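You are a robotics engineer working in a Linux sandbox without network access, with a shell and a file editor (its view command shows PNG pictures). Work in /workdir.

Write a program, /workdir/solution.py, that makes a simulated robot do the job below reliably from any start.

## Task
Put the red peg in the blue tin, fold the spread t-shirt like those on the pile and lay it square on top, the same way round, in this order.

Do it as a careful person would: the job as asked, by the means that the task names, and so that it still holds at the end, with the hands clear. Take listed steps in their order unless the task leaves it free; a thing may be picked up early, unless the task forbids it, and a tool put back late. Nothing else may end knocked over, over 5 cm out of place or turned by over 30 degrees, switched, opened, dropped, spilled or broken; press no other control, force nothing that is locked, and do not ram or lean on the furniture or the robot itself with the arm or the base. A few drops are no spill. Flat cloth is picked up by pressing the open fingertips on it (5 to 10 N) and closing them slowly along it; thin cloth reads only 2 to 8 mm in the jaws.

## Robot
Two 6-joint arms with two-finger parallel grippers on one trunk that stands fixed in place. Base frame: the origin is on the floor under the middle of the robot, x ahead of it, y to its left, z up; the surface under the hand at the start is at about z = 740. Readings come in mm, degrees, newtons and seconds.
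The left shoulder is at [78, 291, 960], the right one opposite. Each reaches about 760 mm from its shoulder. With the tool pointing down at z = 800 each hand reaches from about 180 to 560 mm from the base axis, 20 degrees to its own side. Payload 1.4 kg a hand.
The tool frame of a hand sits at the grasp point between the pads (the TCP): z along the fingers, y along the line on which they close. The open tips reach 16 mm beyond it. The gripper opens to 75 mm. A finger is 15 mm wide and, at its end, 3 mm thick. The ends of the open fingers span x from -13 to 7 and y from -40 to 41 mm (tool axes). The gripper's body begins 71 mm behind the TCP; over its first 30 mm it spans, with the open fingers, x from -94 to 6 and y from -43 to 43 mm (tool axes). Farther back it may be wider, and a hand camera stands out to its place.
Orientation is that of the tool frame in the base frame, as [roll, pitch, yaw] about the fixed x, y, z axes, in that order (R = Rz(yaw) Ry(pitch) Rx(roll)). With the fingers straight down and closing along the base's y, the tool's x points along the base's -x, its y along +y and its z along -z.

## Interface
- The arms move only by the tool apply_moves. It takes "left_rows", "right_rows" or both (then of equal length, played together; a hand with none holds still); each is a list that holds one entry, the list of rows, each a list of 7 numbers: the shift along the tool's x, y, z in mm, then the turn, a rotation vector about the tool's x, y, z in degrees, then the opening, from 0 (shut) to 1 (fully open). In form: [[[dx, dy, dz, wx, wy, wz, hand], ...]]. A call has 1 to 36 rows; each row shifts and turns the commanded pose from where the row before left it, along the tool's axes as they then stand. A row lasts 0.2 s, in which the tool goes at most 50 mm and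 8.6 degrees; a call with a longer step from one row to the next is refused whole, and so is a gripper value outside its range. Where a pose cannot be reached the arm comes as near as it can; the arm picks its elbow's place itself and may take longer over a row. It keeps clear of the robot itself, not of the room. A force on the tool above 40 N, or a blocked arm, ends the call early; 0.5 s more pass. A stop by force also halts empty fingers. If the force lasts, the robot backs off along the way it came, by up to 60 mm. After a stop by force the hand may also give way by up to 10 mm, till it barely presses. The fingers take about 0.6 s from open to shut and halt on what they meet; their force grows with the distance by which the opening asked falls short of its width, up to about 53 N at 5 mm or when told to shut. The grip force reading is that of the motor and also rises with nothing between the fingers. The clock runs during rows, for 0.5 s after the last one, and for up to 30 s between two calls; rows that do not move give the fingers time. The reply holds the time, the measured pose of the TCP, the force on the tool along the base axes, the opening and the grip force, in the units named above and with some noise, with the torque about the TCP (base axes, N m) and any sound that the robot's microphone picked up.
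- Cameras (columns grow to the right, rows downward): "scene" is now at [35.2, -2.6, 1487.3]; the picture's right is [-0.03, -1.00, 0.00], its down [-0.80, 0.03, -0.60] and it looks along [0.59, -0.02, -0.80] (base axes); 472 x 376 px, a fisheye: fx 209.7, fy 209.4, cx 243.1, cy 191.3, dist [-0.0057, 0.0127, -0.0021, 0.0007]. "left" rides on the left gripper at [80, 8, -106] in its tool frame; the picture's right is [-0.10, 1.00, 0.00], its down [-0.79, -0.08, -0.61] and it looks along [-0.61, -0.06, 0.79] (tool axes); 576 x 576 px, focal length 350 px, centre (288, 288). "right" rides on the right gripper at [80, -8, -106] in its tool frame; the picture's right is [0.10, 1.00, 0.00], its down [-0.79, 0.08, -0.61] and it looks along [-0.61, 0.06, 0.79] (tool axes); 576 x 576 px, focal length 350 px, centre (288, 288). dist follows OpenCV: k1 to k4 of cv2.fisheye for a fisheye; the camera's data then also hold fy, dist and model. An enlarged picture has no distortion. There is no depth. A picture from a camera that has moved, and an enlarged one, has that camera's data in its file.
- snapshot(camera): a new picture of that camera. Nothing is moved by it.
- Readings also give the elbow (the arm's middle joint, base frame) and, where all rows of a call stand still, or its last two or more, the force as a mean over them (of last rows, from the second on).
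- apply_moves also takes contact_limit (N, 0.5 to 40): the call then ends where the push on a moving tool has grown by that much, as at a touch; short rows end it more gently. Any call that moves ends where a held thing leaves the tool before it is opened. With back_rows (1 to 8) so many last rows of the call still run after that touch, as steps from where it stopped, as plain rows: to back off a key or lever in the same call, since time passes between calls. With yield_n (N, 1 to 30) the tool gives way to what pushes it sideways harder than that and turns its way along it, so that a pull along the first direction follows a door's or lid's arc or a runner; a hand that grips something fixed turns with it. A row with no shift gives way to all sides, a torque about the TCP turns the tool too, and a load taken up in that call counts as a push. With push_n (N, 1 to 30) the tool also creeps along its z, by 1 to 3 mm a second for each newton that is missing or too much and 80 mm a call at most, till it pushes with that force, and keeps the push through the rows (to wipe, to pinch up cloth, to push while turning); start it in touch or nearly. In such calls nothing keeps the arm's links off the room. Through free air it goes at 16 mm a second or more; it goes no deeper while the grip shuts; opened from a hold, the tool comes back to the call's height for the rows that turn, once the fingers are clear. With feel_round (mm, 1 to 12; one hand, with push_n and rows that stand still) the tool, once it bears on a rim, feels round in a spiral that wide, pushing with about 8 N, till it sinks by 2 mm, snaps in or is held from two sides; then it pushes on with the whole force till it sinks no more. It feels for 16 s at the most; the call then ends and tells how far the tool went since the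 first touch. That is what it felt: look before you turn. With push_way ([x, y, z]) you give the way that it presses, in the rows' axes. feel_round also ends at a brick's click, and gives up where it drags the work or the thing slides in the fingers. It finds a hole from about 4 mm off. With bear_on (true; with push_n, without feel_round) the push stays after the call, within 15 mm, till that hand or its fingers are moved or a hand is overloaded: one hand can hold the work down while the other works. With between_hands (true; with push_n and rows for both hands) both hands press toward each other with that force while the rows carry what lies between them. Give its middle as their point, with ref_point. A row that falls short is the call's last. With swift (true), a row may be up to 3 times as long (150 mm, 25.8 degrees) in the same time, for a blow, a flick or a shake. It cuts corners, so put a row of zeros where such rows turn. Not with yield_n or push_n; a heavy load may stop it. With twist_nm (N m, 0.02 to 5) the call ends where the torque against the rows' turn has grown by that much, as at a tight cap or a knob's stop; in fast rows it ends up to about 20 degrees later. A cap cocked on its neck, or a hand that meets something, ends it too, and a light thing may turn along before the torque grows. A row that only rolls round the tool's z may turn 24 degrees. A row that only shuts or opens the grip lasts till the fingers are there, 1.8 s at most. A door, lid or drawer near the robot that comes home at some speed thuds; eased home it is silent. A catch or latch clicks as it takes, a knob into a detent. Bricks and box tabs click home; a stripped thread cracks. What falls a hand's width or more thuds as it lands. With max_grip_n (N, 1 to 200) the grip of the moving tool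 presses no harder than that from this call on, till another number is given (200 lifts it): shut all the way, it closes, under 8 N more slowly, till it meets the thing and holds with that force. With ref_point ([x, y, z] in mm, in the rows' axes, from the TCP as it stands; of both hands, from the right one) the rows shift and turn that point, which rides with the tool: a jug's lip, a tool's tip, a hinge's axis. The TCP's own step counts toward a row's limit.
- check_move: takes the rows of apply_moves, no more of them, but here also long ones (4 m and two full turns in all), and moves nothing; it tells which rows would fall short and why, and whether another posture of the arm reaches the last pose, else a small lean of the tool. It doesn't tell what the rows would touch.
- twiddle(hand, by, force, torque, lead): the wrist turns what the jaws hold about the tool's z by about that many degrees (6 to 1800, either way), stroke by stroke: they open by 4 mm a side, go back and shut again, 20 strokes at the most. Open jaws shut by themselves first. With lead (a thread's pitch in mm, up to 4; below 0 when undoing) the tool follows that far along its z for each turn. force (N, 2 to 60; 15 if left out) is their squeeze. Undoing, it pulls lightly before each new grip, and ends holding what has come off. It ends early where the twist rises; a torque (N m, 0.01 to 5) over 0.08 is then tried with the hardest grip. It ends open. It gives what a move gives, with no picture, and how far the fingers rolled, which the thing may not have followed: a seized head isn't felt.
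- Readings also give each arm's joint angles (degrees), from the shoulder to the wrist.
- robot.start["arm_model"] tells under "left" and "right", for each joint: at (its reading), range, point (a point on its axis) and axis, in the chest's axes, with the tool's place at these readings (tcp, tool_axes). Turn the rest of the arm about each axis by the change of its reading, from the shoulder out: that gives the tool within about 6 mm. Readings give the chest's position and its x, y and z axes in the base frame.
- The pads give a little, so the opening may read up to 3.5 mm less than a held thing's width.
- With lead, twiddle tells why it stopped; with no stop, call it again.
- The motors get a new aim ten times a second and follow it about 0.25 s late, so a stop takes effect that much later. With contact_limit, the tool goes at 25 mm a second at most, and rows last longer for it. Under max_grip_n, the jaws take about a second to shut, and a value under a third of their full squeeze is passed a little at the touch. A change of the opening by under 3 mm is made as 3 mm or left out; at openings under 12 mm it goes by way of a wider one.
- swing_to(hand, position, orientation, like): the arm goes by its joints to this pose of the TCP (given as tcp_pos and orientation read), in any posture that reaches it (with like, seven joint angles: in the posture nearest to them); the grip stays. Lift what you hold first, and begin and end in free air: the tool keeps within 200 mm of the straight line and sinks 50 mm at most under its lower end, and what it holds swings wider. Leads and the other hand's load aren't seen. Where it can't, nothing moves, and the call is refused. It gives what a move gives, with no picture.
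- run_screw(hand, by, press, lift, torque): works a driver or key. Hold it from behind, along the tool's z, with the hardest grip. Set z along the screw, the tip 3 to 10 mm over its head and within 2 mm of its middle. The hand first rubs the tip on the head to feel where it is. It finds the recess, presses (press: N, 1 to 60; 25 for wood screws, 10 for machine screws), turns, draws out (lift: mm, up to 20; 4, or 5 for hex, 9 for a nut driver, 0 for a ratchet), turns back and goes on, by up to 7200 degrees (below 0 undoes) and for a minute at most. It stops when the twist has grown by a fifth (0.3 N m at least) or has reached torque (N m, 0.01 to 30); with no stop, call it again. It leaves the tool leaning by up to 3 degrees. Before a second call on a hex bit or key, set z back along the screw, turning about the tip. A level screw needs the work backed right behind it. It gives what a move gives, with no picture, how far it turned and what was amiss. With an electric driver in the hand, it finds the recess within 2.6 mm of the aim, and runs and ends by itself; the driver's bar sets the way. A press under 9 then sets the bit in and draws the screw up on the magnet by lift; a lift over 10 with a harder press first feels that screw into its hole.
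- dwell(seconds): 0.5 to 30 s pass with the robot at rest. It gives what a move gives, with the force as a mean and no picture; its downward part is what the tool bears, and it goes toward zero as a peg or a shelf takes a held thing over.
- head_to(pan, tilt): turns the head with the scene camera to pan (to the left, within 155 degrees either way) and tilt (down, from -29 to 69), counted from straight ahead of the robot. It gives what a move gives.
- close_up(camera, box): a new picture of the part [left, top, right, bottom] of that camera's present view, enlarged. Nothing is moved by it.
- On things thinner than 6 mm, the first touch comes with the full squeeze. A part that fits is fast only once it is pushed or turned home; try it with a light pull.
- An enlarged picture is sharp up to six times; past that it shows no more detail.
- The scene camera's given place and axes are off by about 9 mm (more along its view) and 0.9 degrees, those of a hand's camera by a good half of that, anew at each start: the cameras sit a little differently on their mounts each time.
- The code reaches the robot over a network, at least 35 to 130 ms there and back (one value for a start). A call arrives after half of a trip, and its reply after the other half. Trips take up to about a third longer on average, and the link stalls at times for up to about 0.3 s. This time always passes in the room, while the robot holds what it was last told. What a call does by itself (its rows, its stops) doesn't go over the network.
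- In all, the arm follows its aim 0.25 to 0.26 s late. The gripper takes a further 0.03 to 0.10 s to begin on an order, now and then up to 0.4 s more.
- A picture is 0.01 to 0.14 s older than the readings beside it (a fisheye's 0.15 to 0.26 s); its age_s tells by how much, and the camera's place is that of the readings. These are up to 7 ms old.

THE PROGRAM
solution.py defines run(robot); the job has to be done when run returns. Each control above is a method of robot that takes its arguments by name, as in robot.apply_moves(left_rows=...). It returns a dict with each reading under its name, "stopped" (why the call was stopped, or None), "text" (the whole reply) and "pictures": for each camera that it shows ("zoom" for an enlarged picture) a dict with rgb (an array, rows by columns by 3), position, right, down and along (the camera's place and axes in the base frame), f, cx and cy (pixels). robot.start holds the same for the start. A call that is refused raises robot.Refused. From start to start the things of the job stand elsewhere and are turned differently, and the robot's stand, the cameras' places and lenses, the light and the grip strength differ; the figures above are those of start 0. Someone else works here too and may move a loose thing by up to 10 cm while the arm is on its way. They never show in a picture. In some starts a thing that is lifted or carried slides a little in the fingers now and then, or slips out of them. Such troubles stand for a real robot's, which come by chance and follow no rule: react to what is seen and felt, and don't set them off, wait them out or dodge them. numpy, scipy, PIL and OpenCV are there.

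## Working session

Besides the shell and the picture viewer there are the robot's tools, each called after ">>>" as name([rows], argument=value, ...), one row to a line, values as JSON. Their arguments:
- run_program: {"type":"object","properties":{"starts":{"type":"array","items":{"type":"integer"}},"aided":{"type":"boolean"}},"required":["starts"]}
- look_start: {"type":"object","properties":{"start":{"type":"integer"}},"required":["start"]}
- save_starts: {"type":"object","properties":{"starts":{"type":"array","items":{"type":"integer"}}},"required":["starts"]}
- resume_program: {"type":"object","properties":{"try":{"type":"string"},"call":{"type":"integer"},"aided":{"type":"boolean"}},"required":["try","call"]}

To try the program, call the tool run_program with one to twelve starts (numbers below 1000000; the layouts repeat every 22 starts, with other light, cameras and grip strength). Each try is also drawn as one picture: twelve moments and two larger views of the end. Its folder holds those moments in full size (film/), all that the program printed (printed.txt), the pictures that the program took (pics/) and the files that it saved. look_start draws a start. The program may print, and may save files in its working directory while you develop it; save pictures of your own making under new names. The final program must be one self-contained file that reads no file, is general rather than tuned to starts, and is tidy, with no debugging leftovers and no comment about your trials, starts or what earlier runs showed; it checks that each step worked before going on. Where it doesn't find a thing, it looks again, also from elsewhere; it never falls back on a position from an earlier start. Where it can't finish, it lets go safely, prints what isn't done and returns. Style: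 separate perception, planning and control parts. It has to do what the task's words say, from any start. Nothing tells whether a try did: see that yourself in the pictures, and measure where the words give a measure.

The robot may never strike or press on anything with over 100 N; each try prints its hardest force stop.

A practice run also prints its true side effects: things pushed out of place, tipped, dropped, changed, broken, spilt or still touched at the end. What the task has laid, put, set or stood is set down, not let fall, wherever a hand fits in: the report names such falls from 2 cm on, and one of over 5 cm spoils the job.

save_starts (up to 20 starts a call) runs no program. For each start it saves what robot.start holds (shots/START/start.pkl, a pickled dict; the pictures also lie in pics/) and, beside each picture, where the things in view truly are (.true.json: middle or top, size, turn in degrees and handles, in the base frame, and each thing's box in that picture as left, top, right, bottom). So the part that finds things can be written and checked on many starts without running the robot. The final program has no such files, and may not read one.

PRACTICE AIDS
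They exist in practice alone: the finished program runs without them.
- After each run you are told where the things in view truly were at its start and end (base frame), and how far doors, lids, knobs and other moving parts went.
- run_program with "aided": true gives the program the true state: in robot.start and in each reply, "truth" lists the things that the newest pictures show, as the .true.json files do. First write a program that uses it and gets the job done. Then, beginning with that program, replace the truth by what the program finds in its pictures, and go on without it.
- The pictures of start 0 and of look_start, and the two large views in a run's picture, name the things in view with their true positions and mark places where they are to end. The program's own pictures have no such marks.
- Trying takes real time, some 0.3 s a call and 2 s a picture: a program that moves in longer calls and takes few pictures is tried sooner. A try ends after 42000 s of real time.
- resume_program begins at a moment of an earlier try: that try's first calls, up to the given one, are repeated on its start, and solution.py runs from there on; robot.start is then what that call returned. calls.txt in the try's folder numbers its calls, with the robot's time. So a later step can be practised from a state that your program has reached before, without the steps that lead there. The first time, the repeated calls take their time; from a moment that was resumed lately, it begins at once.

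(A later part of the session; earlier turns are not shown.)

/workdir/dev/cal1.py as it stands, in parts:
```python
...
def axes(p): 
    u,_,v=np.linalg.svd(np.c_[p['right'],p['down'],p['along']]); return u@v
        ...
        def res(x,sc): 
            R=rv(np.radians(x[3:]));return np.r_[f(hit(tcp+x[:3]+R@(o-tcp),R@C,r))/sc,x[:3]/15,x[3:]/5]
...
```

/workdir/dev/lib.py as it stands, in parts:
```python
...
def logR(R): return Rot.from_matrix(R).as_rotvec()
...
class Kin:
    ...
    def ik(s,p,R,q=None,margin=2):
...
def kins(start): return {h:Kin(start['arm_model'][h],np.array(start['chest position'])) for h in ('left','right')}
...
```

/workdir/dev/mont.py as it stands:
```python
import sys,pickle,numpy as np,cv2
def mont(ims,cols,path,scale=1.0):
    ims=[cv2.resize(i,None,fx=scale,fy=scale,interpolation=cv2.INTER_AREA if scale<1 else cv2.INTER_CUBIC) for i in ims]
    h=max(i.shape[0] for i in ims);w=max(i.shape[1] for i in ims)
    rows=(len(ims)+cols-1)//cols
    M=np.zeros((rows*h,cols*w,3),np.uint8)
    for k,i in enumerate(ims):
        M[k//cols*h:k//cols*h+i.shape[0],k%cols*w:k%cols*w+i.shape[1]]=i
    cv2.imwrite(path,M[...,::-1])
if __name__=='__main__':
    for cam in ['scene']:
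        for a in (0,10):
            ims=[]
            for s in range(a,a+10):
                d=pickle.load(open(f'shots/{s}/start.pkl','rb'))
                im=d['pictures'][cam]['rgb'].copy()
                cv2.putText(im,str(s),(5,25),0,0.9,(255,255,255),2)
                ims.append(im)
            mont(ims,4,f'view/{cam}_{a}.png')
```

```bash
cd /workdir; cat dev/cal2.py; cat dev/fake.py; cat dev/show.py
```

```text
import sys; sys.path.insert(0,'/workdir/dev')
from cal1 import *
def edges2(rgb,n=120):
    c,t,y=masks(rgb)
    a=cv2.GaussianBlur(rgb.astype('f4'),(0,0),2.0)
    strong=(y>.25)&(a[...,1]>.6*a[...,0])&(a[...,0]>90)
    t=cv2.morphologyEx(t.astype('u1'),cv2.MORPH_OPEN,np.ones((5,5)))
    c=c.astype('u1')
    e=(c>0)&(cv2.erode(c,np.ones((3,3)))==0)&(cv2.dilate(t,np.ones((7,7)))>0)&(cv2.dilate(cv2.erode(strong.astype('u1'),np.ones((5,5))),np.ones((11,11)))>0)
    v,u=np.nonzero(e);k=np.linspace(0,len(u)-1,min(n,len(u))).astype(int)
    return np.c_[u[k],v[k]]+.5
def prep(s):
    D=pickle.load(open(f'/workdir/runs/006_start{s}/cal.pkl','rb'));K=kins(D['start'])
    p=D['scene'][2];D['P']=hit(p['position'],axes(p),rays(p,outline(p)));D['f']=sdf(D['P']);D['K']=K
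    V=[]
    for w in D['views']:
        pic=w['pic'];r=rays(pic,edges2(pic['rgb']));C=axes(pic);o=pic['position']
        r=r[np.abs(D['f'](hit(o,C,r)))<55]
        if len(r)<30: continue
        q=np.array(w['q'])[[0,1,3,4,5,6]];k=K[w['h']];p0,R0,P,A=k.fk(q,True)
        qc=k.ik(*w['cmd'],q,margin=0)[0]
        # gravity torque of point masses
        M=[((P[1]+P[2])/2,1.3,1),((P[2]+P[3])/2,1.,2),(P[4],.45,3),(P[5]+R0[:,2]*40,1.,5)]
        tau=np.array([sum(np.cross(c-P[j],[0,0,-9.81*m])@A[j]/1000 for c,m,l in M if l>=j) for j in range(6)])
        V.append(dict(h=w['h'],r=r,q=q,o=R0.T@(o-p0),C=R0.T@C,tau=tau,lag=qc-q,p=p0,R=R0))
    D['V']=V;return D
def solve(D,V,model,verbose=False):
    p=D['scene'][2];so,sC=p['position'],axes(p);f=D['f']
    sig=np.r_[[6]*3,[.6]*3]
    for h in H: sig=np.r_[sig,[1,1,1,2.5,2.5,2.5],[3]*3,[.35]*3,np.array([1e-4,.15,.2,.8,.8,1e-4])*(1 if 'c' in model else 1e-4),np.ones(6)*(.5 if 'b' in model else 1e-4)]
    def pose(x,v):
        a=x[6:30] if v['h']=='left' else x[30:]
        return D['K'][v['h']].fk(v['q']+a[:6]+a[12:18]*v['tau']+a[18:]*np.tanh(v['lag']/.2)),a
    def toscene(x,P):
        d=(np.c_[P,np.full(len(P),742.5)]-so-x[:3])@rv(np.radians(x[3:6]))
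        return (so+d*((742.5-so[2])/d[:,2])[:,None])[:,:2]
    def res1(x,v):
        (t,R),a=pose(x,v);o=t+R@(v['o']+a[6:9]);P=hit(o,R@rv(np.radians(a[9:12]))@v['C'],v['r'])
        return f(toscene(x,P))/(.5+np.linalg.norm(np.c_[P,np.full(len(P),742.5)]-o,axis=1)**2/(o[2]-742)/600)
    def res(x,V=V): return np.concatenate([res1(x,v) for v in V])
    x=np.zeros(len(sig))
    for sc in (20,20,10,10,5,5,3,2,2,2,2):
        e=res(x);J=np.zeros((len(e),len(x)))
        for i in np.nonzero(sig>1e-3)[0]:
            y=x.copy();y[i]+=sig[i]*.02;J[:,i]=(res(y)-e)/.02
        w=1/(1+(e/sc)**2)/sc**2/4
        x=x-sig*np.linalg.solve(J.T@(J*w[:,None])+np.eye(len(x)),J.T@(w*e)+x/sig)
    return x,res1,pose,toscene
if __name__=='__main__':
  for s in (1,2,3,4):
    D=prep(s);V=D['V'];oc=np.array(D['truth']['own_corners'])[:,:2]
    for model in ('','c','b','cb'):
        x,res1,pose,ts=solve(D,V,model)
        e=[np.median(np.abs(res1(x,v))) for v in V]
        print(s,model,'med %.2f worst %.2f'%(np.median(e),max(e)),'truth corners off outline',D['f'](ts(x,oc)))
        if model in('cb',):
            np.set_printoptions(precision=2)
            print('  scene',x[:6]);print('  L',x[6:30]);print('  R',x[30:])
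            for h in H: print('  tcp err',h,np.mean([pose(x,v)[0][0]-v['p'] for v in V if v['h']==h],0),np.std([pose(x,v)[0][0]-v['p'] for v in V if v['h']==h],0))
            np.set_printoptions(precision=1)
"""dry run of a program against the kinematic model only"""
import sys,importlib.util; sys.path.insert(0,'/workdir/dev')
from lib import *
class Fake:
    class Refused(Exception): pass
    def __init__(s,start=0,init=None):
        s.start=pickle.load(open(f'/workdir/shots/{start}/start.pkl','rb')); s.K=kins(s.start); s.st=dict(s.start)
        s.sn=start
        if init: s.start.update(init); s.st.update(init)
        s.c={h:[np.array(s.st[h+'_tcp_pos']),Rot.from_euler('xyz',s.st[h+'_orientation'],degrees=True).as_matrix()] for h in H}
        s.q={h:np.array(s.st[h+'_joint angles'])[[0,1,3,4,5,6]] for h in H}; s.t=0
    def reply(s):
        r=dict(s.st); r['text']=''; r['truth']=__import__('json').load(open('/workdir/shots/%d/pics/000_scene.true.json'%s.sn))['things']; r['clock']=round(s.t,1)
        for h in H:
            p,R=s.K[h].fk(s.q[h]); r[h+'_tcp_pos']=p.tolist(); r[h+'_orientation']=Rot.from_matrix(R).as_euler('xyz',degrees=True).tolist()
            r[h+'_joint angles']=np.insert(s.q[h],2,0).tolist()
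        r['pictures']=dict(s.start['pictures'],zoom=s.start['pictures']['left']); return r
    def apply_moves(s,**k):
        for h in H:
            rows=k.get(h+'_rows')
            if not rows: continue
            assert len(rows[0])<=36
            for i,w in enumerate(rows[0]):
                assert np.linalg.norm(w[:3])<=50 and np.linalg.norm(w[3:6])<=8.6,(h,i,w)
                p,R=s.c[h]; p=p+R@w[:3]; R=R@rv(np.radians(w[3:6])); s.c[h]=[p,R]
                s.q[h],e=s.K[h].ik(p,R,s.q[h],margin=0)
                if e>1: print('   !! short',h,i,p,e,s.q[h])
            n=len(rows[0])
            if k.get('push_n') and not any(np.any(w[:3]) for w in rows[0]):
                p,R=s.c[h]; d=(p[2]-756)/-R[2,2]; s.q[h],e=s.K[h].ik(p+R[:,2]*d,R,s.q[h],margin=0); s.c[h][0]=p+R[:,2]*(d+1.4*k['push_n'])
        s.t+=.5+.2*n
        return s.reply()
    def __getattr__(s,n): return lambda **k: s.reply()
if __name__=='__main__':
    sp=importlib.util.spec_from_file_location('sol','/workdir/solution.py'); m=importlib.util.module_from_spec(sp); sp.loader.exec_module(m)
    for a in sys.argv[1:]:
        os.makedirs(f'/tmp/start{a}',exist_ok=True); os.chdir(f'/tmp/start{a}'); m.run(Fake(int(a)%22))
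import sys,cv2
sys.path.insert(0,'/workdir/dev')
from mont import mont
cols=int(sys.argv[1]);scale=float(sys.argv[2])
ims=[]
for p in sys.argv[3:]:
    im=cv2.imread(p)[...,::-1].copy()
    cv2.putText(im,p.split('/')[-1][:-4],(4,18),0,0.55,(255,255,255),2)
    ims.append(im)
mont(ims,cols,'/workdir/view/m.png',scale)
```

View /workdir/start0/pics/000_scene.png

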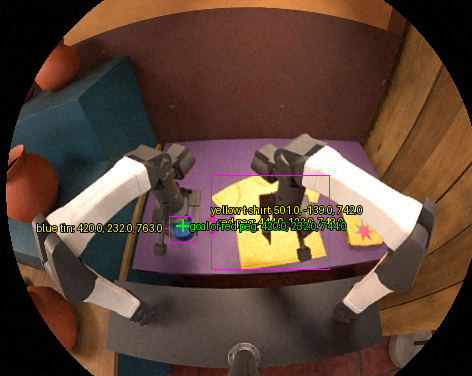

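```bash
cd /workdir; ls runs/006_start88 runs/006_start88/pics runs/005_start0/pics | head -80; cat shots/0/pics/000_scene.true.json | head -c 3000; ls view
```

```text
runs/005_start0/pics:
000_left.json
000_left.png
000_right.json
000_right.png
000_scene.json
000_scene.png
006_zoom.json
006_zoom.png
008_zoom.json
008_zoom.png
011_zoom.json
011_zoom.png
014_zoom.json
014_zoom.png

runs/006_start88:
calls.txt
film
film.png
pics
printed.txt
solution.py

runs/006_start88/pics:
000_left.json
000_left.png
000_right.json
000_right.png
000_scene.json
000_scene.png
007_zoom.json
007_zoom.png
010_zoom.json
010_zoom.png
013_zoom.json
013_zoom.png
{"time_s": 0.0, "things": [{"name": "red peg", "centre": [444.0, 122.0, 748.0], "size": [72.0, 18.0, 16.0], "yaw": 6.0, "tilt": 0, "foot_top_z": [740.0, 756.0], "box": [209, 217, 214, 233]}, {"name": "blue tin inside", "top": [420.0, 232.0, 744.0], "size": [84.0, 84.0], "yaw": -24.0}, {"name": "yellow t-shirt", "centre": [501.0, -139.0, 742.0], "corners": [[589.0, 124.0, 743.0], [253.0, 2.0, 742.0], [288.0, -329.0, 742.0], [642.0, -378.0, 743.0]], "top_z": 748.0, "own_corners": [[253.0, 2.0, 742.0], [288.0, -329.0, 742.0], [642.0, -378.0, 743.0], [589.0, 124.0, 743.0]], "lies_open": 1.0, "neck": [703.0, -118.0, 742.0], "box": [211, 175, 329, 269]}, {"name": "blue tin", "centre": [420.0, 232.0, 763.0], "size": [100.0, 100.0, 45.0], "yaw": -114.0, "tilt": 0, "foot_top_z": [740.0, 785.0], "box": [169, 216, 195, 242]}]}m.png
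r.png
scene_0.png
scene_10.png
```

```bash
cd /workdir; python3 dev/show.py 3 1.0 runs/006_start88/pics/007_zoom.png runs/006_start88/pics/010_zoom.png runs/006_start88/pics/013_zoom.png runs/005_start0/pics/008_zoom.png runs/005_start0/pics/011_zoom.png runs/005_start0/pics/014_zoom.png; cat runs/005_start0/solution.py | head -60
```

```text
import sys; sys.path.insert(0,'/workdir/dev')
from lib import *
BOX=[130,90,350,280]
def park(b): b.go('park',step=48,left=([280,330,960],DOWN,None),right=([280,-480,960],DOWN,None))
def plan1(K):
    out={}
    for h,uv,y0 in (('left',(60,115),0),('right',(280,-115),60)):
        pts=[];ys=[]
        for t in np.linspace(0,1,21):
            a=6-96*t; c=np.array([439,-145])*(1-t)+np.array([430,-60])*t
            pts.append(frame(c,a)(uv[0]-170,uv[1])); ys.append(y0-96*t)
        out[h]=list(zip(pts,smooth(K,h,pts,ys)))
    return out
def e1(b):
    P=plan1(b.K)
    pinch(b,{h:P[h][0] for h in H},gap=.4,force=4,close=False)
    b.zoom('scene',BOX)
    for a,c in ((1,11),(11,21)):
        off={h:b.cmd[h][0]-P[h][a-1][0] for h in H}
        b.play(limit(b,{h:[(p+off[h],R,.4) for p,R in P[h][a:c]] for h in H}),'slide',push_n=4)
        b.zoom('scene',BOX); b.shirt()
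    b.go('up',**{h:(b.cmd[h][0]+[0,0,80],None,None) for h in H})
def plan2(K):
    # x,y,z of the middle between the hands, heading of the shirt's axis
    W=resample([[293,-161,756,6],[330,-150,900,6],[420,-130,1050,6],[440,-80,1170,-10],[430,-20,1200,50],[430,-60,1190,90],[430,-130,1120,90],[430,-230,980,90],[430,-300,850,90],[430,-330,770,90]],20)
    return W
def e3(b):
    F=frame((270.5,-163.5),6)
    G={}
    for h,v,yaw in (('left',145,-84),('right',-145,96)):
        p=F(225,v); f=fit(b.K,h,p,yaw,across(h,p,yaw)); print(h,p,f); G[h]=(p,tool(yaw,f[0],f[1]))
    pinch(b,G)
    b.snap('left');b.snap('right')
    W=resample([[225,0,756],[225,0,800],[225,0,990]],25)[1:]
    def run(W,tag):
        P={}
        for h,v,yaw in (('left',145,-84),('right',-145,96)):
            pts=[F(w[0],v,w[2]) for w in W]; P[h]=[(p,R,0) for p,R in zip(pts,smooth(b.K,h,pts,[yaw]*len(pts)))]
        b.play(limit(b,P),tag); b.zoom('scene',BOX); b.shirt()
    run(W,'lift'); b.snap('left');b.snap('right')
    run(resample([[225,0,990],[270,0,995],[200,0,930],[120,0,830],[60,0,765]],25)[1:],'lay'); b.snap('left');b.snap('right')
    b.go('open',**{h:(None,None,.4) for h in H})
    b.go('up',**{h:(b.cmd[h][0]+[-20,0,80],None,None) for h in H})
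def e2(b):
    F=frame((270.5,-163.5),6)
    G={}
    for h,v,yaw in (('left',148,-84),('right',-148,-84)):
        p=F(22,v); f=fit(b.K,h,p,yaw,across(h,p,yaw)); print(h,p,f); G[h]=(p,tool(yaw,f[0],f[1]))
    pinch(b,G)
    b.snap('left');b.snap('right')
    def run(W,tag):
        P={}
        for h,v,yaw in (('left',148,-84),('right',-148,-84)):
            pts=[F(w[0],v,w[2]) for w in W]; P[h]=[(p,R,0) for p,R in zip(pts,smooth(b.K,h,pts,[yaw]*len(pts)))]
        b.play(limit(b,P),tag); b.zoom('scene',BOX); b.shirt()
    # fold a short flap over and see whether it stays
    run(resample([[22,0,756],[35,0,790],[70,0,812],[105,0,800],[128,0,768]],15)[1:],'fold'); b.snap('left');b.snap('right')
    b.go('open',**{h:(None,None,.3) for h in H})
    b.go('up',**{h:(b.cmd[h][0]+[30,0,60],None,None) for h in H}); b.snap('left');b.snap('right')
def run(robot):
```

View /workdir/view/m.png

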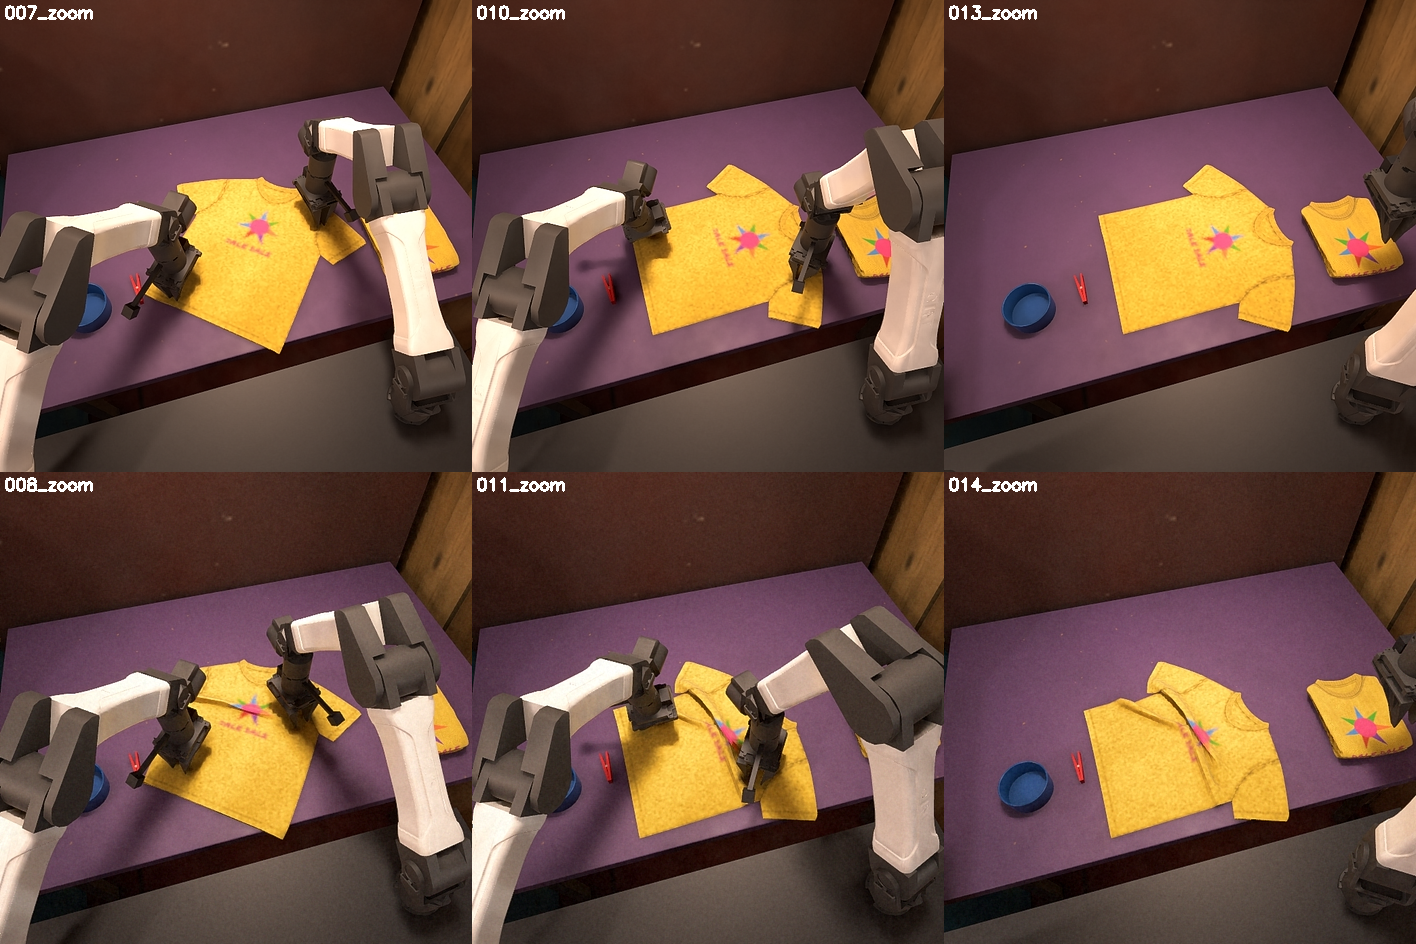

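```bash
cd /workdir; cat dev/cal1.py; python3 - <<'E'
import sys; sys.path.insert(0,'dev')
from lib import *
import json
D=pickle.load(open('runs/006_start1/cal.pkl','rb'))
from mont import mont
V=D['views']
mont([V[i]['pic']['rgb'] for i in (0,3,7,19,22,30)],3,'view/m.png',.9)
for s in range(20):
    T={}
    for c in ('scene','left','right'):
        for t in json.load(open(f'shots/{s}/pics/000_{c}.true.json'))['things']: T[t['name']]=t
    print(s,'shirt',T['yellow t-shirt']['centre'][:2],'tin',T['blue tin']['centre'][:2],'peg',T['red peg']['centre'][:2],T['red peg']['yaw'],[ (k,v.get('centre'),v.get('yaw')) for k,v in T.items() if k not in('yellow t-shirt','blue tin','red peg','blue tin inside')])
E
```

```text
import sys; sys.path.insert(0,'/workdir/dev')
from lib import *
from scipy.optimize import least_squares
from scipy import ndimage as ndi
def masks(rgb):
    a=cv2.GaussianBlur(rgb.astype('f4'),(0,0),1.0);R,G,B=a[...,0],a[...,1],a[...,2]
    y=(G-B)/(G+B+20)
    cloth=(y>.15)&(G>.5*R)&(R>35)
    table=(y<-.02)&(R>G*1.15)&(B>.6*R)&(R>25)
    return cloth,table,y
def edges(rgb,n=250):
    c,t,y=masks(rgb)
    c=cv2.morphologyEx(c.astype('u1'),cv2.MORPH_OPEN,np.ones((5,5)))
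    t=cv2.morphologyEx(t.astype('u1'),cv2.MORPH_OPEN,np.ones((5,5)))
    e=(c>0)&(cv2.erode(c,np.ones((3,3)))==0)&(cv2.dilate(t,np.ones((7,7)))>0)
    v,u=np.nonzero(e);k=np.linspace(0,len(u)-1,min(n,len(u))).astype(int)
    return np.c_[u[k],v[k]]+.5
def axes(p): 
    u,_,v=np.linalg.svd(np.c_[p['right'],p['down'],p['along']]); return u@v
def rays(p,uv): return np.c_[(uv-[p['cx'],p['cy']])/p['f'],np.ones(len(uv))]
def hit(o,C,r,z=742.5):
    d=r@C.T; return (o+d*((z-o[2])/np.minimum(d[:,2],-.05))[:,None])[:,:2]
def sdf(poly):
    m=np.zeros((1000,1400),'u1');cv2.fillPoly(m,[np.round(np.c_[poly[:,1]+800,poly[:,0]]*16).astype('i4')],1,shift=4)
    d=ndi.gaussian_filter(ndi.distance_transform_edt(1-m)-ndi.distance_transform_edt(m),1)
    return lambda P: ndi.map_coordinates(d,[P[:,0],P[:,1]+800],order=1,mode='nearest')
def outline(p):
    c=masks(p['rgb'])[0].astype('u1');n,l,st,_=cv2.connectedComponentsWithStats(c)
    k=l[p['rgb'].shape[0]*6//10,p['rgb'].shape[1]//2]
    return max(cv2.findContours((l==k).astype('u1'),cv2.RETR_EXTERNAL,cv2.CHAIN_APPROX_NONE)[0],key=len)[:,0]+.5
if __name__=='__main__':
  for s in (1,2,3,4):
    D=pickle.load(open(f'/workdir/runs/006_start{s}/cal.pkl','rb'))
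    p=D['scene'][2];oc=np.array(D['truth']['own_corners'])[:,:2]
    P=hit(p['position'],axes(p),rays(p,outline(p)))
    u=np.array([np.cos(.1047),np.sin(.1047)]);v=np.array([-u[1],u[0]])
    c=[P[np.argmax(P@d)] for d in(-u+v,-u-v,-v+.45*u,v+.45*u)]
    print('scene err',(np.array(c)-oc).ravel())
    A=cv2.estimateAffine2D(np.array(c),oc,method=cv2.LMEDS)[0] if 0 else np.linalg.lstsq(np.c_[c,np.ones(4)],oc,rcond=None)[0].T
    P=P@A[:,:2].T+A[:,2];f=sdf(P);print(' resid',(np.array(c)@A[:,:2].T+A[:,2]-oc).ravel())
    for w in D['views']:
        pic=w['pic'];r=rays(pic,edges(pic['rgb']));C=axes(pic);o=pic['position'];tcp=np.array(w['p'])
        if len(r)<100: w['x']=None;continue
        def res(x,sc): 
            R=rv(np.radians(x[3:]));return np.r_[f(hit(tcp+x[:3]+R@(o-tcp),R@C,r))/sc,x[:3]/15,x[3:]/5]
        x=np.zeros(6)
        for sc in (20,6,2): x=least_squares(res,x,args=(sc,),loss='cauchy',diff_step=None,x_scale=[5,5,5,1,1,1]).x
        e=res(x,1)[:-6];w['x']=x;w['inl']=np.mean(np.abs(e)<2);w['r']=r[np.abs(e)<3]
        if s==1: print(w['h'][0],np.array(w['p']).round(),x,'inl %.2f'%w['inl'],len(r))
    D['P']=P
    pickle.dump(D,open(f'/workdir/dev/cal{s}.pkl','wb'))
0 shirt [501.0, -139.0] tin [420.0, 232.0] peg [444.0, 122.0] 6.0 []
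1 shirt [501.0, -189.0] tin [555.0, 174.0] peg [498.0, 79.0] -12.0 [('folded yellow t-shirt', [471.0, -564.0, 771.0], -74.0)]
2 shirt [501.0, -139.0] tin [581.0, 235.0] peg [343.0, 83.0] -46.0 []
3 shirt [451.0, -139.0] tin [471.0, 271.0] peg [303.0, 119.0] -51.0 []
4 shirt [551.0, -189.0] tin [514.0, 177.0] peg [450.0, 71.0] -23.0 [('folded yellow t-shirt', [485.0, -568.0, 750.0], -96.0)]
5 shirt [501.0, -189.0] tin [450.0, 221.0] peg [451.0, 90.0] -19.0 [('folded yellow t-shirt', [470.0, -571.0, 750.0], -105.0)]
6 shirt [501.0, -89.0] tin [362.0, 278.0] peg [404.0, 158.0] 6.0 [('medium clay pot', [360.0, 810.0, 1141.0], 0.0), ('folded yellow t-shirt', [406.0, -441.0, 750.0], -100.0)]
7 shirt [451.0, -139.0] tin [350.0, 261.0] peg [321.0, 37.0] -10.0 []
8 shirt [551.0, -189.0] tin [542.0, 226.0] peg [457.0, 43.0] -9.0 [('folded yellow t-shirt', [481.0, -547.0, 750.0], -116.0)]
9 shirt [501.0, -39.0] tin [340.0, 268.0] peg [550.0, 253.0] 13.0 [('folded yellow t-shirt', [420.0, -395.0, 750.0], -80.0)]
10 shirt [551.0, -139.0] tin [481.0, 226.0] peg [503.0, 110.0] -48.0 [('folded yellow t-shirt', [486.0, -479.0, 750.0], -77.0)]
11 shirt [551.0, -239.0] tin [513.0, 126.0] peg [443.0, -4.0] 4.0 [('folded yellow t-shirt', [469.0, -583.0, 771.0], -112.0)]
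12 shirt [501.0, -189.0] tin [499.0, 167.0] peg [360.0, 55.0] -1.0 []
13 shirt [501.0, -139.0] tin [595.0, 268.0] peg [329.0, 74.0] 1.0 [('folded yellow t-shirt', [446.0, -529.0, 750.0], -107.0)]
14 shirt [551.0, -189.0] tin [546.0, 196.0] peg [369.0, 2.0] 13.0 [('folded yellow t-shirt', [461.0, -546.0, 750.0], -86.0)]
15 shirt [551.0, -189.0] tin [515.0, 171.0] peg [462.0, 66.0] -31.0 [('folded yellow t-shirt', [504.0, -591.0, 750.0], -94.0)]
16 shirt [501.0, -189.0] tin [567.0, 178.0] peg [341.0, 29.0] -34.0 []
17 shirt [551.0, -239.0] tin [501.0, 151.0] peg [473.0, -33.0] -41.0 []
18 shirt [551.0, -89.0] tin [386.0, 256.0] peg [373.0, 135.0] 14.0 []
19 shirt [551.0, -189.0] tin [497.0, 200.0] peg [480.0, -3.0] -6.0 [('folded yellow t-shirt', [468.0, -549.0, 750.0], -76.0)]
```

View /workdir/view/m.png

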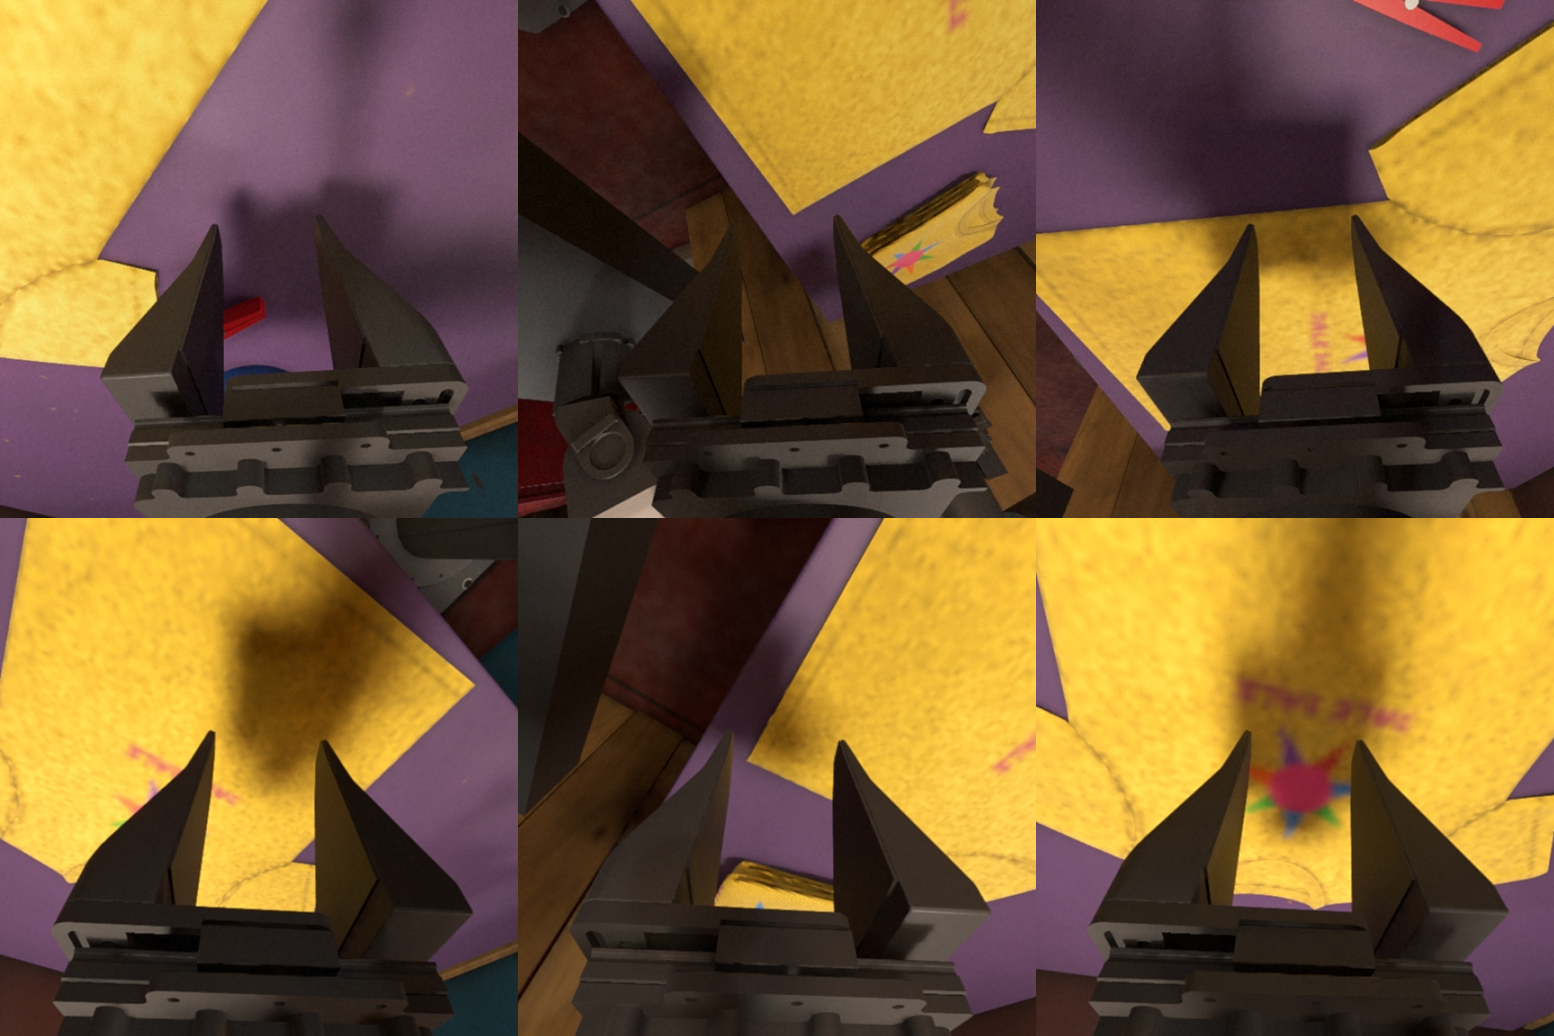

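```bash
cd /workdir; cat > /tmp/a.py <<'E'
import sys; sys.path.insert(0,'dev')
from cal1 import *
from mont import mont
import json
out=[];ims=[]
def tips(g,pic,p,R,gap):
    C=R.T@axes(pic);o=R.T@(pic['position']-p);res=[]
    for sg in(-1,1):
        c=(np.array([0,sg*(gap/2+1),16])-o)@C;uv=c[:2]/c[2]*pic['f']+[pic['cx'],pic['cy']]
        u0,v0=int(uv[0])-30,int(uv[1])-35
        w=g[v0:v0+80,u0:u0+60]
        th=(np.median(w[:8])+np.percentile(w[-15:],10))/2
        if np.percentile(w[:8],10)<2*np.percentile(w[-15:],10): return None
        n,l=cv2.connectedComponents((w<th).astype('u1'));k=np.bincount(l[-1][l[-1]>0]).argmax()
        v,u=np.nonzero(l==k);m=v<=v.min()+2
        t=np.array([u[m].mean()+u0+.5,v.min()+v0]);d=C@np.r_[(t-[pic['cx'],pic['cy']])/pic['f'],1]
        res.append((o+d*(16-o[2])/d[2])[:2]-[0,sg*gap/2]); 
    return np.ravel(res),o,pic['f']
for s in (1,2,3,4):
    D=pickle.load(open(f'runs/006_start{s}/cal.pkl','rb'))
    for h in H:
        V=[v for v in D['views'] if v['h']==h]
        g=np.max([cv2.GaussianBlur(v['pic']['rgb'][...,1],(0,0),.8) for v in V],0).astype('f4');ims.append(np.dstack([g[200:330,200:420]]*3).astype('u1'))
        v=V[3];r=tips(g,v['pic'],np.array(v['p']),Rot.from_euler('xyz',v['o'],degrees=True).as_matrix(),v['gap']);print(s,h,r,[w['gap'] for w in V[:5]]);out.append(r[0])
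for s in range(20):
    st=pickle.load(open(f'shots/{s}/start.pkl','rb'))
    for h in H:
        pic=st['pictures'][h];g=cv2.GaussianBlur(pic['rgb'][...,0],(0,0),.8).astype('f4')
        try:r=tips(g,pic,np.array(st[h+'_tcp_pos']),Rot.from_euler('xyz',st[h+'_orientation'],degrees=True).as_matrix(),st[h+'_finger_gap'])
        except Exception as e: r=None
        if r: out.append(r[0]); print(s,h,r)
print(np.median(out,0),np.std(out,0),len(out))
mont(ims,4,'view/m.png',1.5)
# lag
for s in (1,2,3):
    D=pickle.load(open(f'runs/006_start{s}/cal.pkl','rb'));K=kins(D['start'])
    for h in H:
        L=[]
        for w in D['views']:
            if w['h']!=h: continue
            q=np.array(w['q'])[[0,1,3,4,5,6]];L.append(K[h].ik(*w['cmd'],q,margin=0)[0]-q)
        np.set_printoptions(precision=2);print(s,h,'lag 15%',np.percentile(L,15,0),'85%',np.percentile(L,85,0))
st=pickle.load(open('shots/0/start.pkl','rb'));print(st.keys());print(st['arm_model']['right']);print({k:v for k,v in st['pictures']['scene'].items() if k!='rgb'})
E
python3 /tmp/a.py
```

```text
1 left (array([6.7, 3.3, 6.8, 5.5]), array([  78.7,    8.1, -106.2]), 349.7) [44.9, 44.9, 44.9, 44.9, 44.9]
1 right (array([6.8, 0.8, 6.5, 5.9]), array([  77.8,   -7.2, -104. ]), 349.7) [44.9, 44.9, 44.9, 44.9, 44.9]
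2 left (array([6.8, 0.3, 6.1, 2.1]), array([  79.1,    8.1, -107.2]), 349.7) [45.0, 45.0, 45.0, 45.0, 45.0]
2 right (array([ 1.7, -2.1,  2.4,  0.4]), array([  79.3,   -8.9, -105.7]), 349.7) [45.0, 45.0, 45.0, 45.0, 45.0]
3 left (array([ 3.9, -3.2,  3.8, -0.4]), array([  78.7,    8.5, -106.5]), 349.7) [44.9, 44.9, 44.9, 44.9, 44.9]
3 right (array([ 4.9, -1.4,  4.4,  2.7]), array([  79.5,   -6.5, -105.4]), 349.7) [44.9, 44.9, 44.9, 44.9, 44.9]
4 left (array([ 2.2, -4.4,  2.4, -3.6]), array([  78.7,    7.9, -106.9]), 349.7) [45.0, 45.0, 45.0, 45.0, 45.0]
4 right (array([7.8, 1.8, 7.8, 4.3]), array([  79.4,   -7.6, -105.3]), 349.7) [45.0, 45.0, 45.0, 45.0, 45.0]
0 right (array([11.9, -9. , 17.1,  5.1]), array([  79.6,   -7.5, -105. ]), 349.7)
1 right (array([ 9.6, -0.3,  9.9,  6.6]), array([  79.7,   -7.9, -105.7]), 349.7)
2 right (array([ 1.5, -1.5, 17.2,  5.4]), array([  79.6,   -7.8, -105.6]), 349.7)
3 right (array([ 4.5, -1.6,  4.6,  2.7]), array([  79.3,   -7.5, -105.4]), 349.7)
4 left (array([ 2.7, -4.4,  3.8, -4.5]), array([  80.3,    7.3, -106.9]), 349.7)
4 right (array([8.5, 2.1, 8.2, 4. ]), array([  79.5,   -7.9, -105.3]), 349.7)
5 right (array([10.4, -8. , 11.2, -2.7]), array([  79.4,   -7.6, -105.4]), 349.7)
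6 right (array([10.4,  4.1, 10.7,  5.5]), array([  79.5,   -7.8, -105.5]), 349.7)
7 left (array([ 6.2, -4.6,  6.8,  2. ]), array([  79.8,    8.5, -106.7]), 349.7)
7 right (array([ 2.4, -1.1, 17.3,  5.2]), array([  79.6,   -7.9, -105.4]), 349.7)
8 right (array([13.6, -2.4, 12.4,  2.4]), array([  79.4,   -7.5, -105.3]), 349.7)
9 left (array([ 1.9, -5.4,  2.6,  2. ]), array([  79.6,    7. , -106.7]), 349.7)
9 right (array([ 5.6, -6.3,  5.8, -1.4]), array([  80. ,   -7.5, -105.4]), 349.7)
10 left (array([8.4, 1. , 9.7, 2.4]), array([  80.1,    8. , -107.1]), 349.7)
10 right (array([10.7, -3.9,  9.9,  0.3]), array([  79.4,   -7.8, -105.3]), 349.7)
11 left (array([9.4, 3.9, 9.2, 6.4]), array([  78.7,    7.8, -106.6]), 349.7)
11 right (array([ 3.7, -3.6, 17.6,  6.8]), array([  79.6,   -7.4, -105.7]), 349.7)
12 left (array([ 7.1, -2.5,  7.5,  2.3]), array([  80. ,    7.5, -106.7]), 349.7)
12 right (array([1.5, 1.7, 1.4, 3.4]), array([  79.5,   -7.7, -105.6]), 349.7)
13 right (array([6.1, 2.6, 6.4, 7.5]), array([  79.5,   -7.6, -105.6]), 349.7)
14 left (array([ 3.3, -0.8,  2.9,  5.6]), array([  78.6,    7.4, -106.4]), 349.7)
14 right (array([ 9.9,  0.2, 10.3,  5.1]), array([  79.4,   -7.6, -105.4]), 349.7)
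15 left (array([ 2.6, -8.5,  2.5, -2.5]), array([  78.9,    7.5, -106.5]), 349.7)
15 right (array([ 4.8, -4.5,  3.4, -4.8]), array([  79.4,   -7.9, -105.8]), 349.7)
16 left (array([ -1.4, -10.9,  -1.1,  -4.8]), array([  79.2,    7. , -106.7]), 349.7)
16 right (array([6.2, 1.4, 5.5, 5. ]), array([  79.7,   -7.8, -105.4]), 349.7)
17 left (array([5.6, 0.8, 5.3, 7.4]), array([  80.1,    7.6, -106.4]), 349.7)
17 right (array([6.5, 1.7, 6.9, 6.7]), array([  79.5,   -7.7, -105.3]), 349.7)
18 right (array([ 7.4, -0.7,  8. ,  1.9]), array([  79.8,   -8. , -105.7]), 349.7)
19 left (array([ 7.5, -4.6,  7.3, -2.2]), array([  78.8,    7.9, -106.6]), 349.7)
19 right (array([10. , -1.2, 10.4,  1.9]), array([  79.3,   -7.9, -105.7]), 349.7)
[ 6.2 -1.4  6.8  2.7] [3.3 3.6 4.5 3.6] 39
1 left lag 15% [-0.21 -1.72 -2.1  -2.64 -0.56 -1.85] 85% [0.31 1.99 0.75 1.29 0.44 1.71]
1 right lag 15% [-0.47 -1.56 -1.16 -2.59 -0.6  -1.83] 85% [0.33 1.33 0.97 0.51 0.4  1.51]
2 left lag 15% [-0.2  -1.82 -0.65 -2.31 -0.44 -1.86] 85% [0.15 1.18 0.81 0.82 0.72 1.88]
2 right lag 15% [-0.23 -1.2  -0.95 -2.47 -0.65 -1.94] 85% [0.46 1.06 1.04 0.81 0.56 1.48]
3 left lag 15% [-0.33 -1.75 -1.83 -1.76 -0.49 -2.05] 85% [0.22 1.8  0.67 1.05 0.32 1.96]
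3 right lag 15% [-0.31 -1.36 -1.01 -2.48 -0.56 -1.8 ] 85% [0.29 0.92 0.83 0.71 0.39 1.91]
dict_keys(['stopped', 'text', 'clock', 'left_tcp_pos', 'left_orientation', 'left_contact_force', 'left_moment', 'left_finger_gap', 'left_grip_force', 'left_joint angles', 'left_elbow', 'right_tcp_pos', 'right_orientation', 'right_contact_force', 'right_moment', 'right_finger_gap', 'right_grip_force', 'right_joint angles', 'right_elbow', 'chest position', 'chest axes', 'head pan, tilt', 'pictures', 'arm_model'])
{'at': [39.3, 7.18, 0.0, 89.47, 83.26, 89.32, 38.79], 'range': [[-148.0, 173.0], [-88.0, 118.0], [0.0, 0.0], [2.0, 175.0], [-88.0, 88.0], [2.0, 178.0], [-118.0, 118.0]], 'point': [[60.0, -300.0, -40.9], [75.5, -287.3, 0.0], [75.5, -287.3, 0.0], [101.0, -266.4, 261.9], [294.7, -107.9, 293.1], [325.4, -82.8, 219.2], [294.6, -107.5, 183.8]], 'axis': [[0.0, 0.0, 1.0], [-0.6334, 0.7738, 0.0], [0.0, 0.0, 0.0], [-0.6334, 0.7738, 0.0], [-0.6334, 0.7738, 0.0], [-0.7738, -0.6334, -0.0015], [-0.0063, 0.0101, -0.9999]], 'slides': [False, False, False, False, False, False, False], 'tcp': [249.7, -106.5, 53.1], 'tool_axes': [[-0.9999, -0.009, 0.0062], [-0.0089, 0.9999, 0.0101], [-0.0063, 0.0101, -0.9999]]}
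{'position': array([  35.2,   -2.6, 1487.3]), 'right': array([-0.03, -1.  ,  0.  ]), 'down': array([-0.8 ,  0.03, -0.6 ]), 'along': array([ 0.59, -0.02, -0.8 ]), 'f': 209.7, 'cx': 243.1, 'cy': 191.3, 'fy': 209.4, 'dist': array([-0.01,  0.01, -0.  ,  0.  ]), 'model': 'fisheye', 'age_s': 0.193}
```

View /workdir/view/m.png

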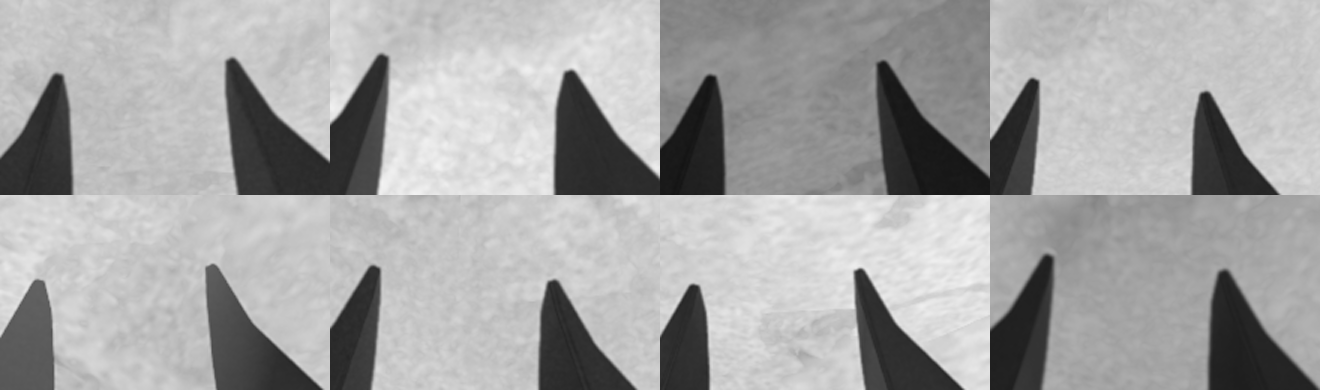

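```bash
cd /workdir; cat > /tmp/a.py <<'E'
import sys; sys.path.insert(0,'dev')
from cal2 import *
im=np.full((800,1500,3),255,'u1');cols=[(255,0,0),(0,150,0),(0,0,255),(0,0,0),(200,120,0),(150,0,150),(0,160,160),(120,120,120)]
for s in (1,2,3,4):
    D=pickle.load(open(f'runs/006_start{s}/cal.pkl','rb'));K=kins(D['start']);E=[]
    for w in D['views']:
        q=np.array(w['q'])[[0,1,3,4,5,6]];k=K[w['h']];p0,R0,P,A=k.fk(q,True)
        E.append([*(p0-w['p']),*np.degrees(logR(R0@Rot.from_euler('xyz',w['o'],degrees=True).as_matrix().T))])
        lag=k.ik(*w['cmd'],q,margin=0)[0]-q
        M=[((P[1]+P[2])/2,1.3,1),((P[2]+P[3])/2,1.,2),(P[4],.45,3),(P[5]+R0[:,2]*40,1.,5)]
        tau=np.array([sum(np.cross(c-P[j],[0,0,-9.81*m])@A[j]/1000 for c,m,l in M if l>=j) for j in range(6)])
        for j in range(6):
            sc=[1,12,8,3,1,1][j];x=tau[j]/sc if j in(1,2,3,4) else q[j]/120
            cv2.circle(im,(int(j%3*500+250+x*240),int(j//3*400+200-lag[j]*55)),3,cols[(s-1)*2+(w['h']=='left')],-1)
    np.set_printoptions(precision=2);print(np.mean(E,0),np.std(E,0))
for j in range(6):
    cv2.line(im,(j%3*500+5,j//3*400+200),(j%3*500+495,j//3*400+200),(0,0,0));cv2.line(im,(j%3*500+250,j//3*400+200-110),(j%3*500+250,j//3*400+200+110),(0,0,0))
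cv2.imwrite('view/m.png',im)
E
python3 /tmp/a.py
```

```text
[ 0.01  0.08  0.2   0.01 -0.01 -0.  ] [0.25 0.25 0.24 0.04 0.06 0.05]
[-0.2  -0.15  0.01 -0.    0.03  0.  ] [0.22 0.24 0.24 0.04 0.05 0.05]
[-0.12  0.06 -0.2   0.    0.   -0.  ] [0.21 0.21 0.24 0.05 0.05 0.05]
[-0.45 -0.12 -0.05 -0.   -0.01 -0.  ] [0.26 0.2  0.26 0.04 0.05 0.06]
```

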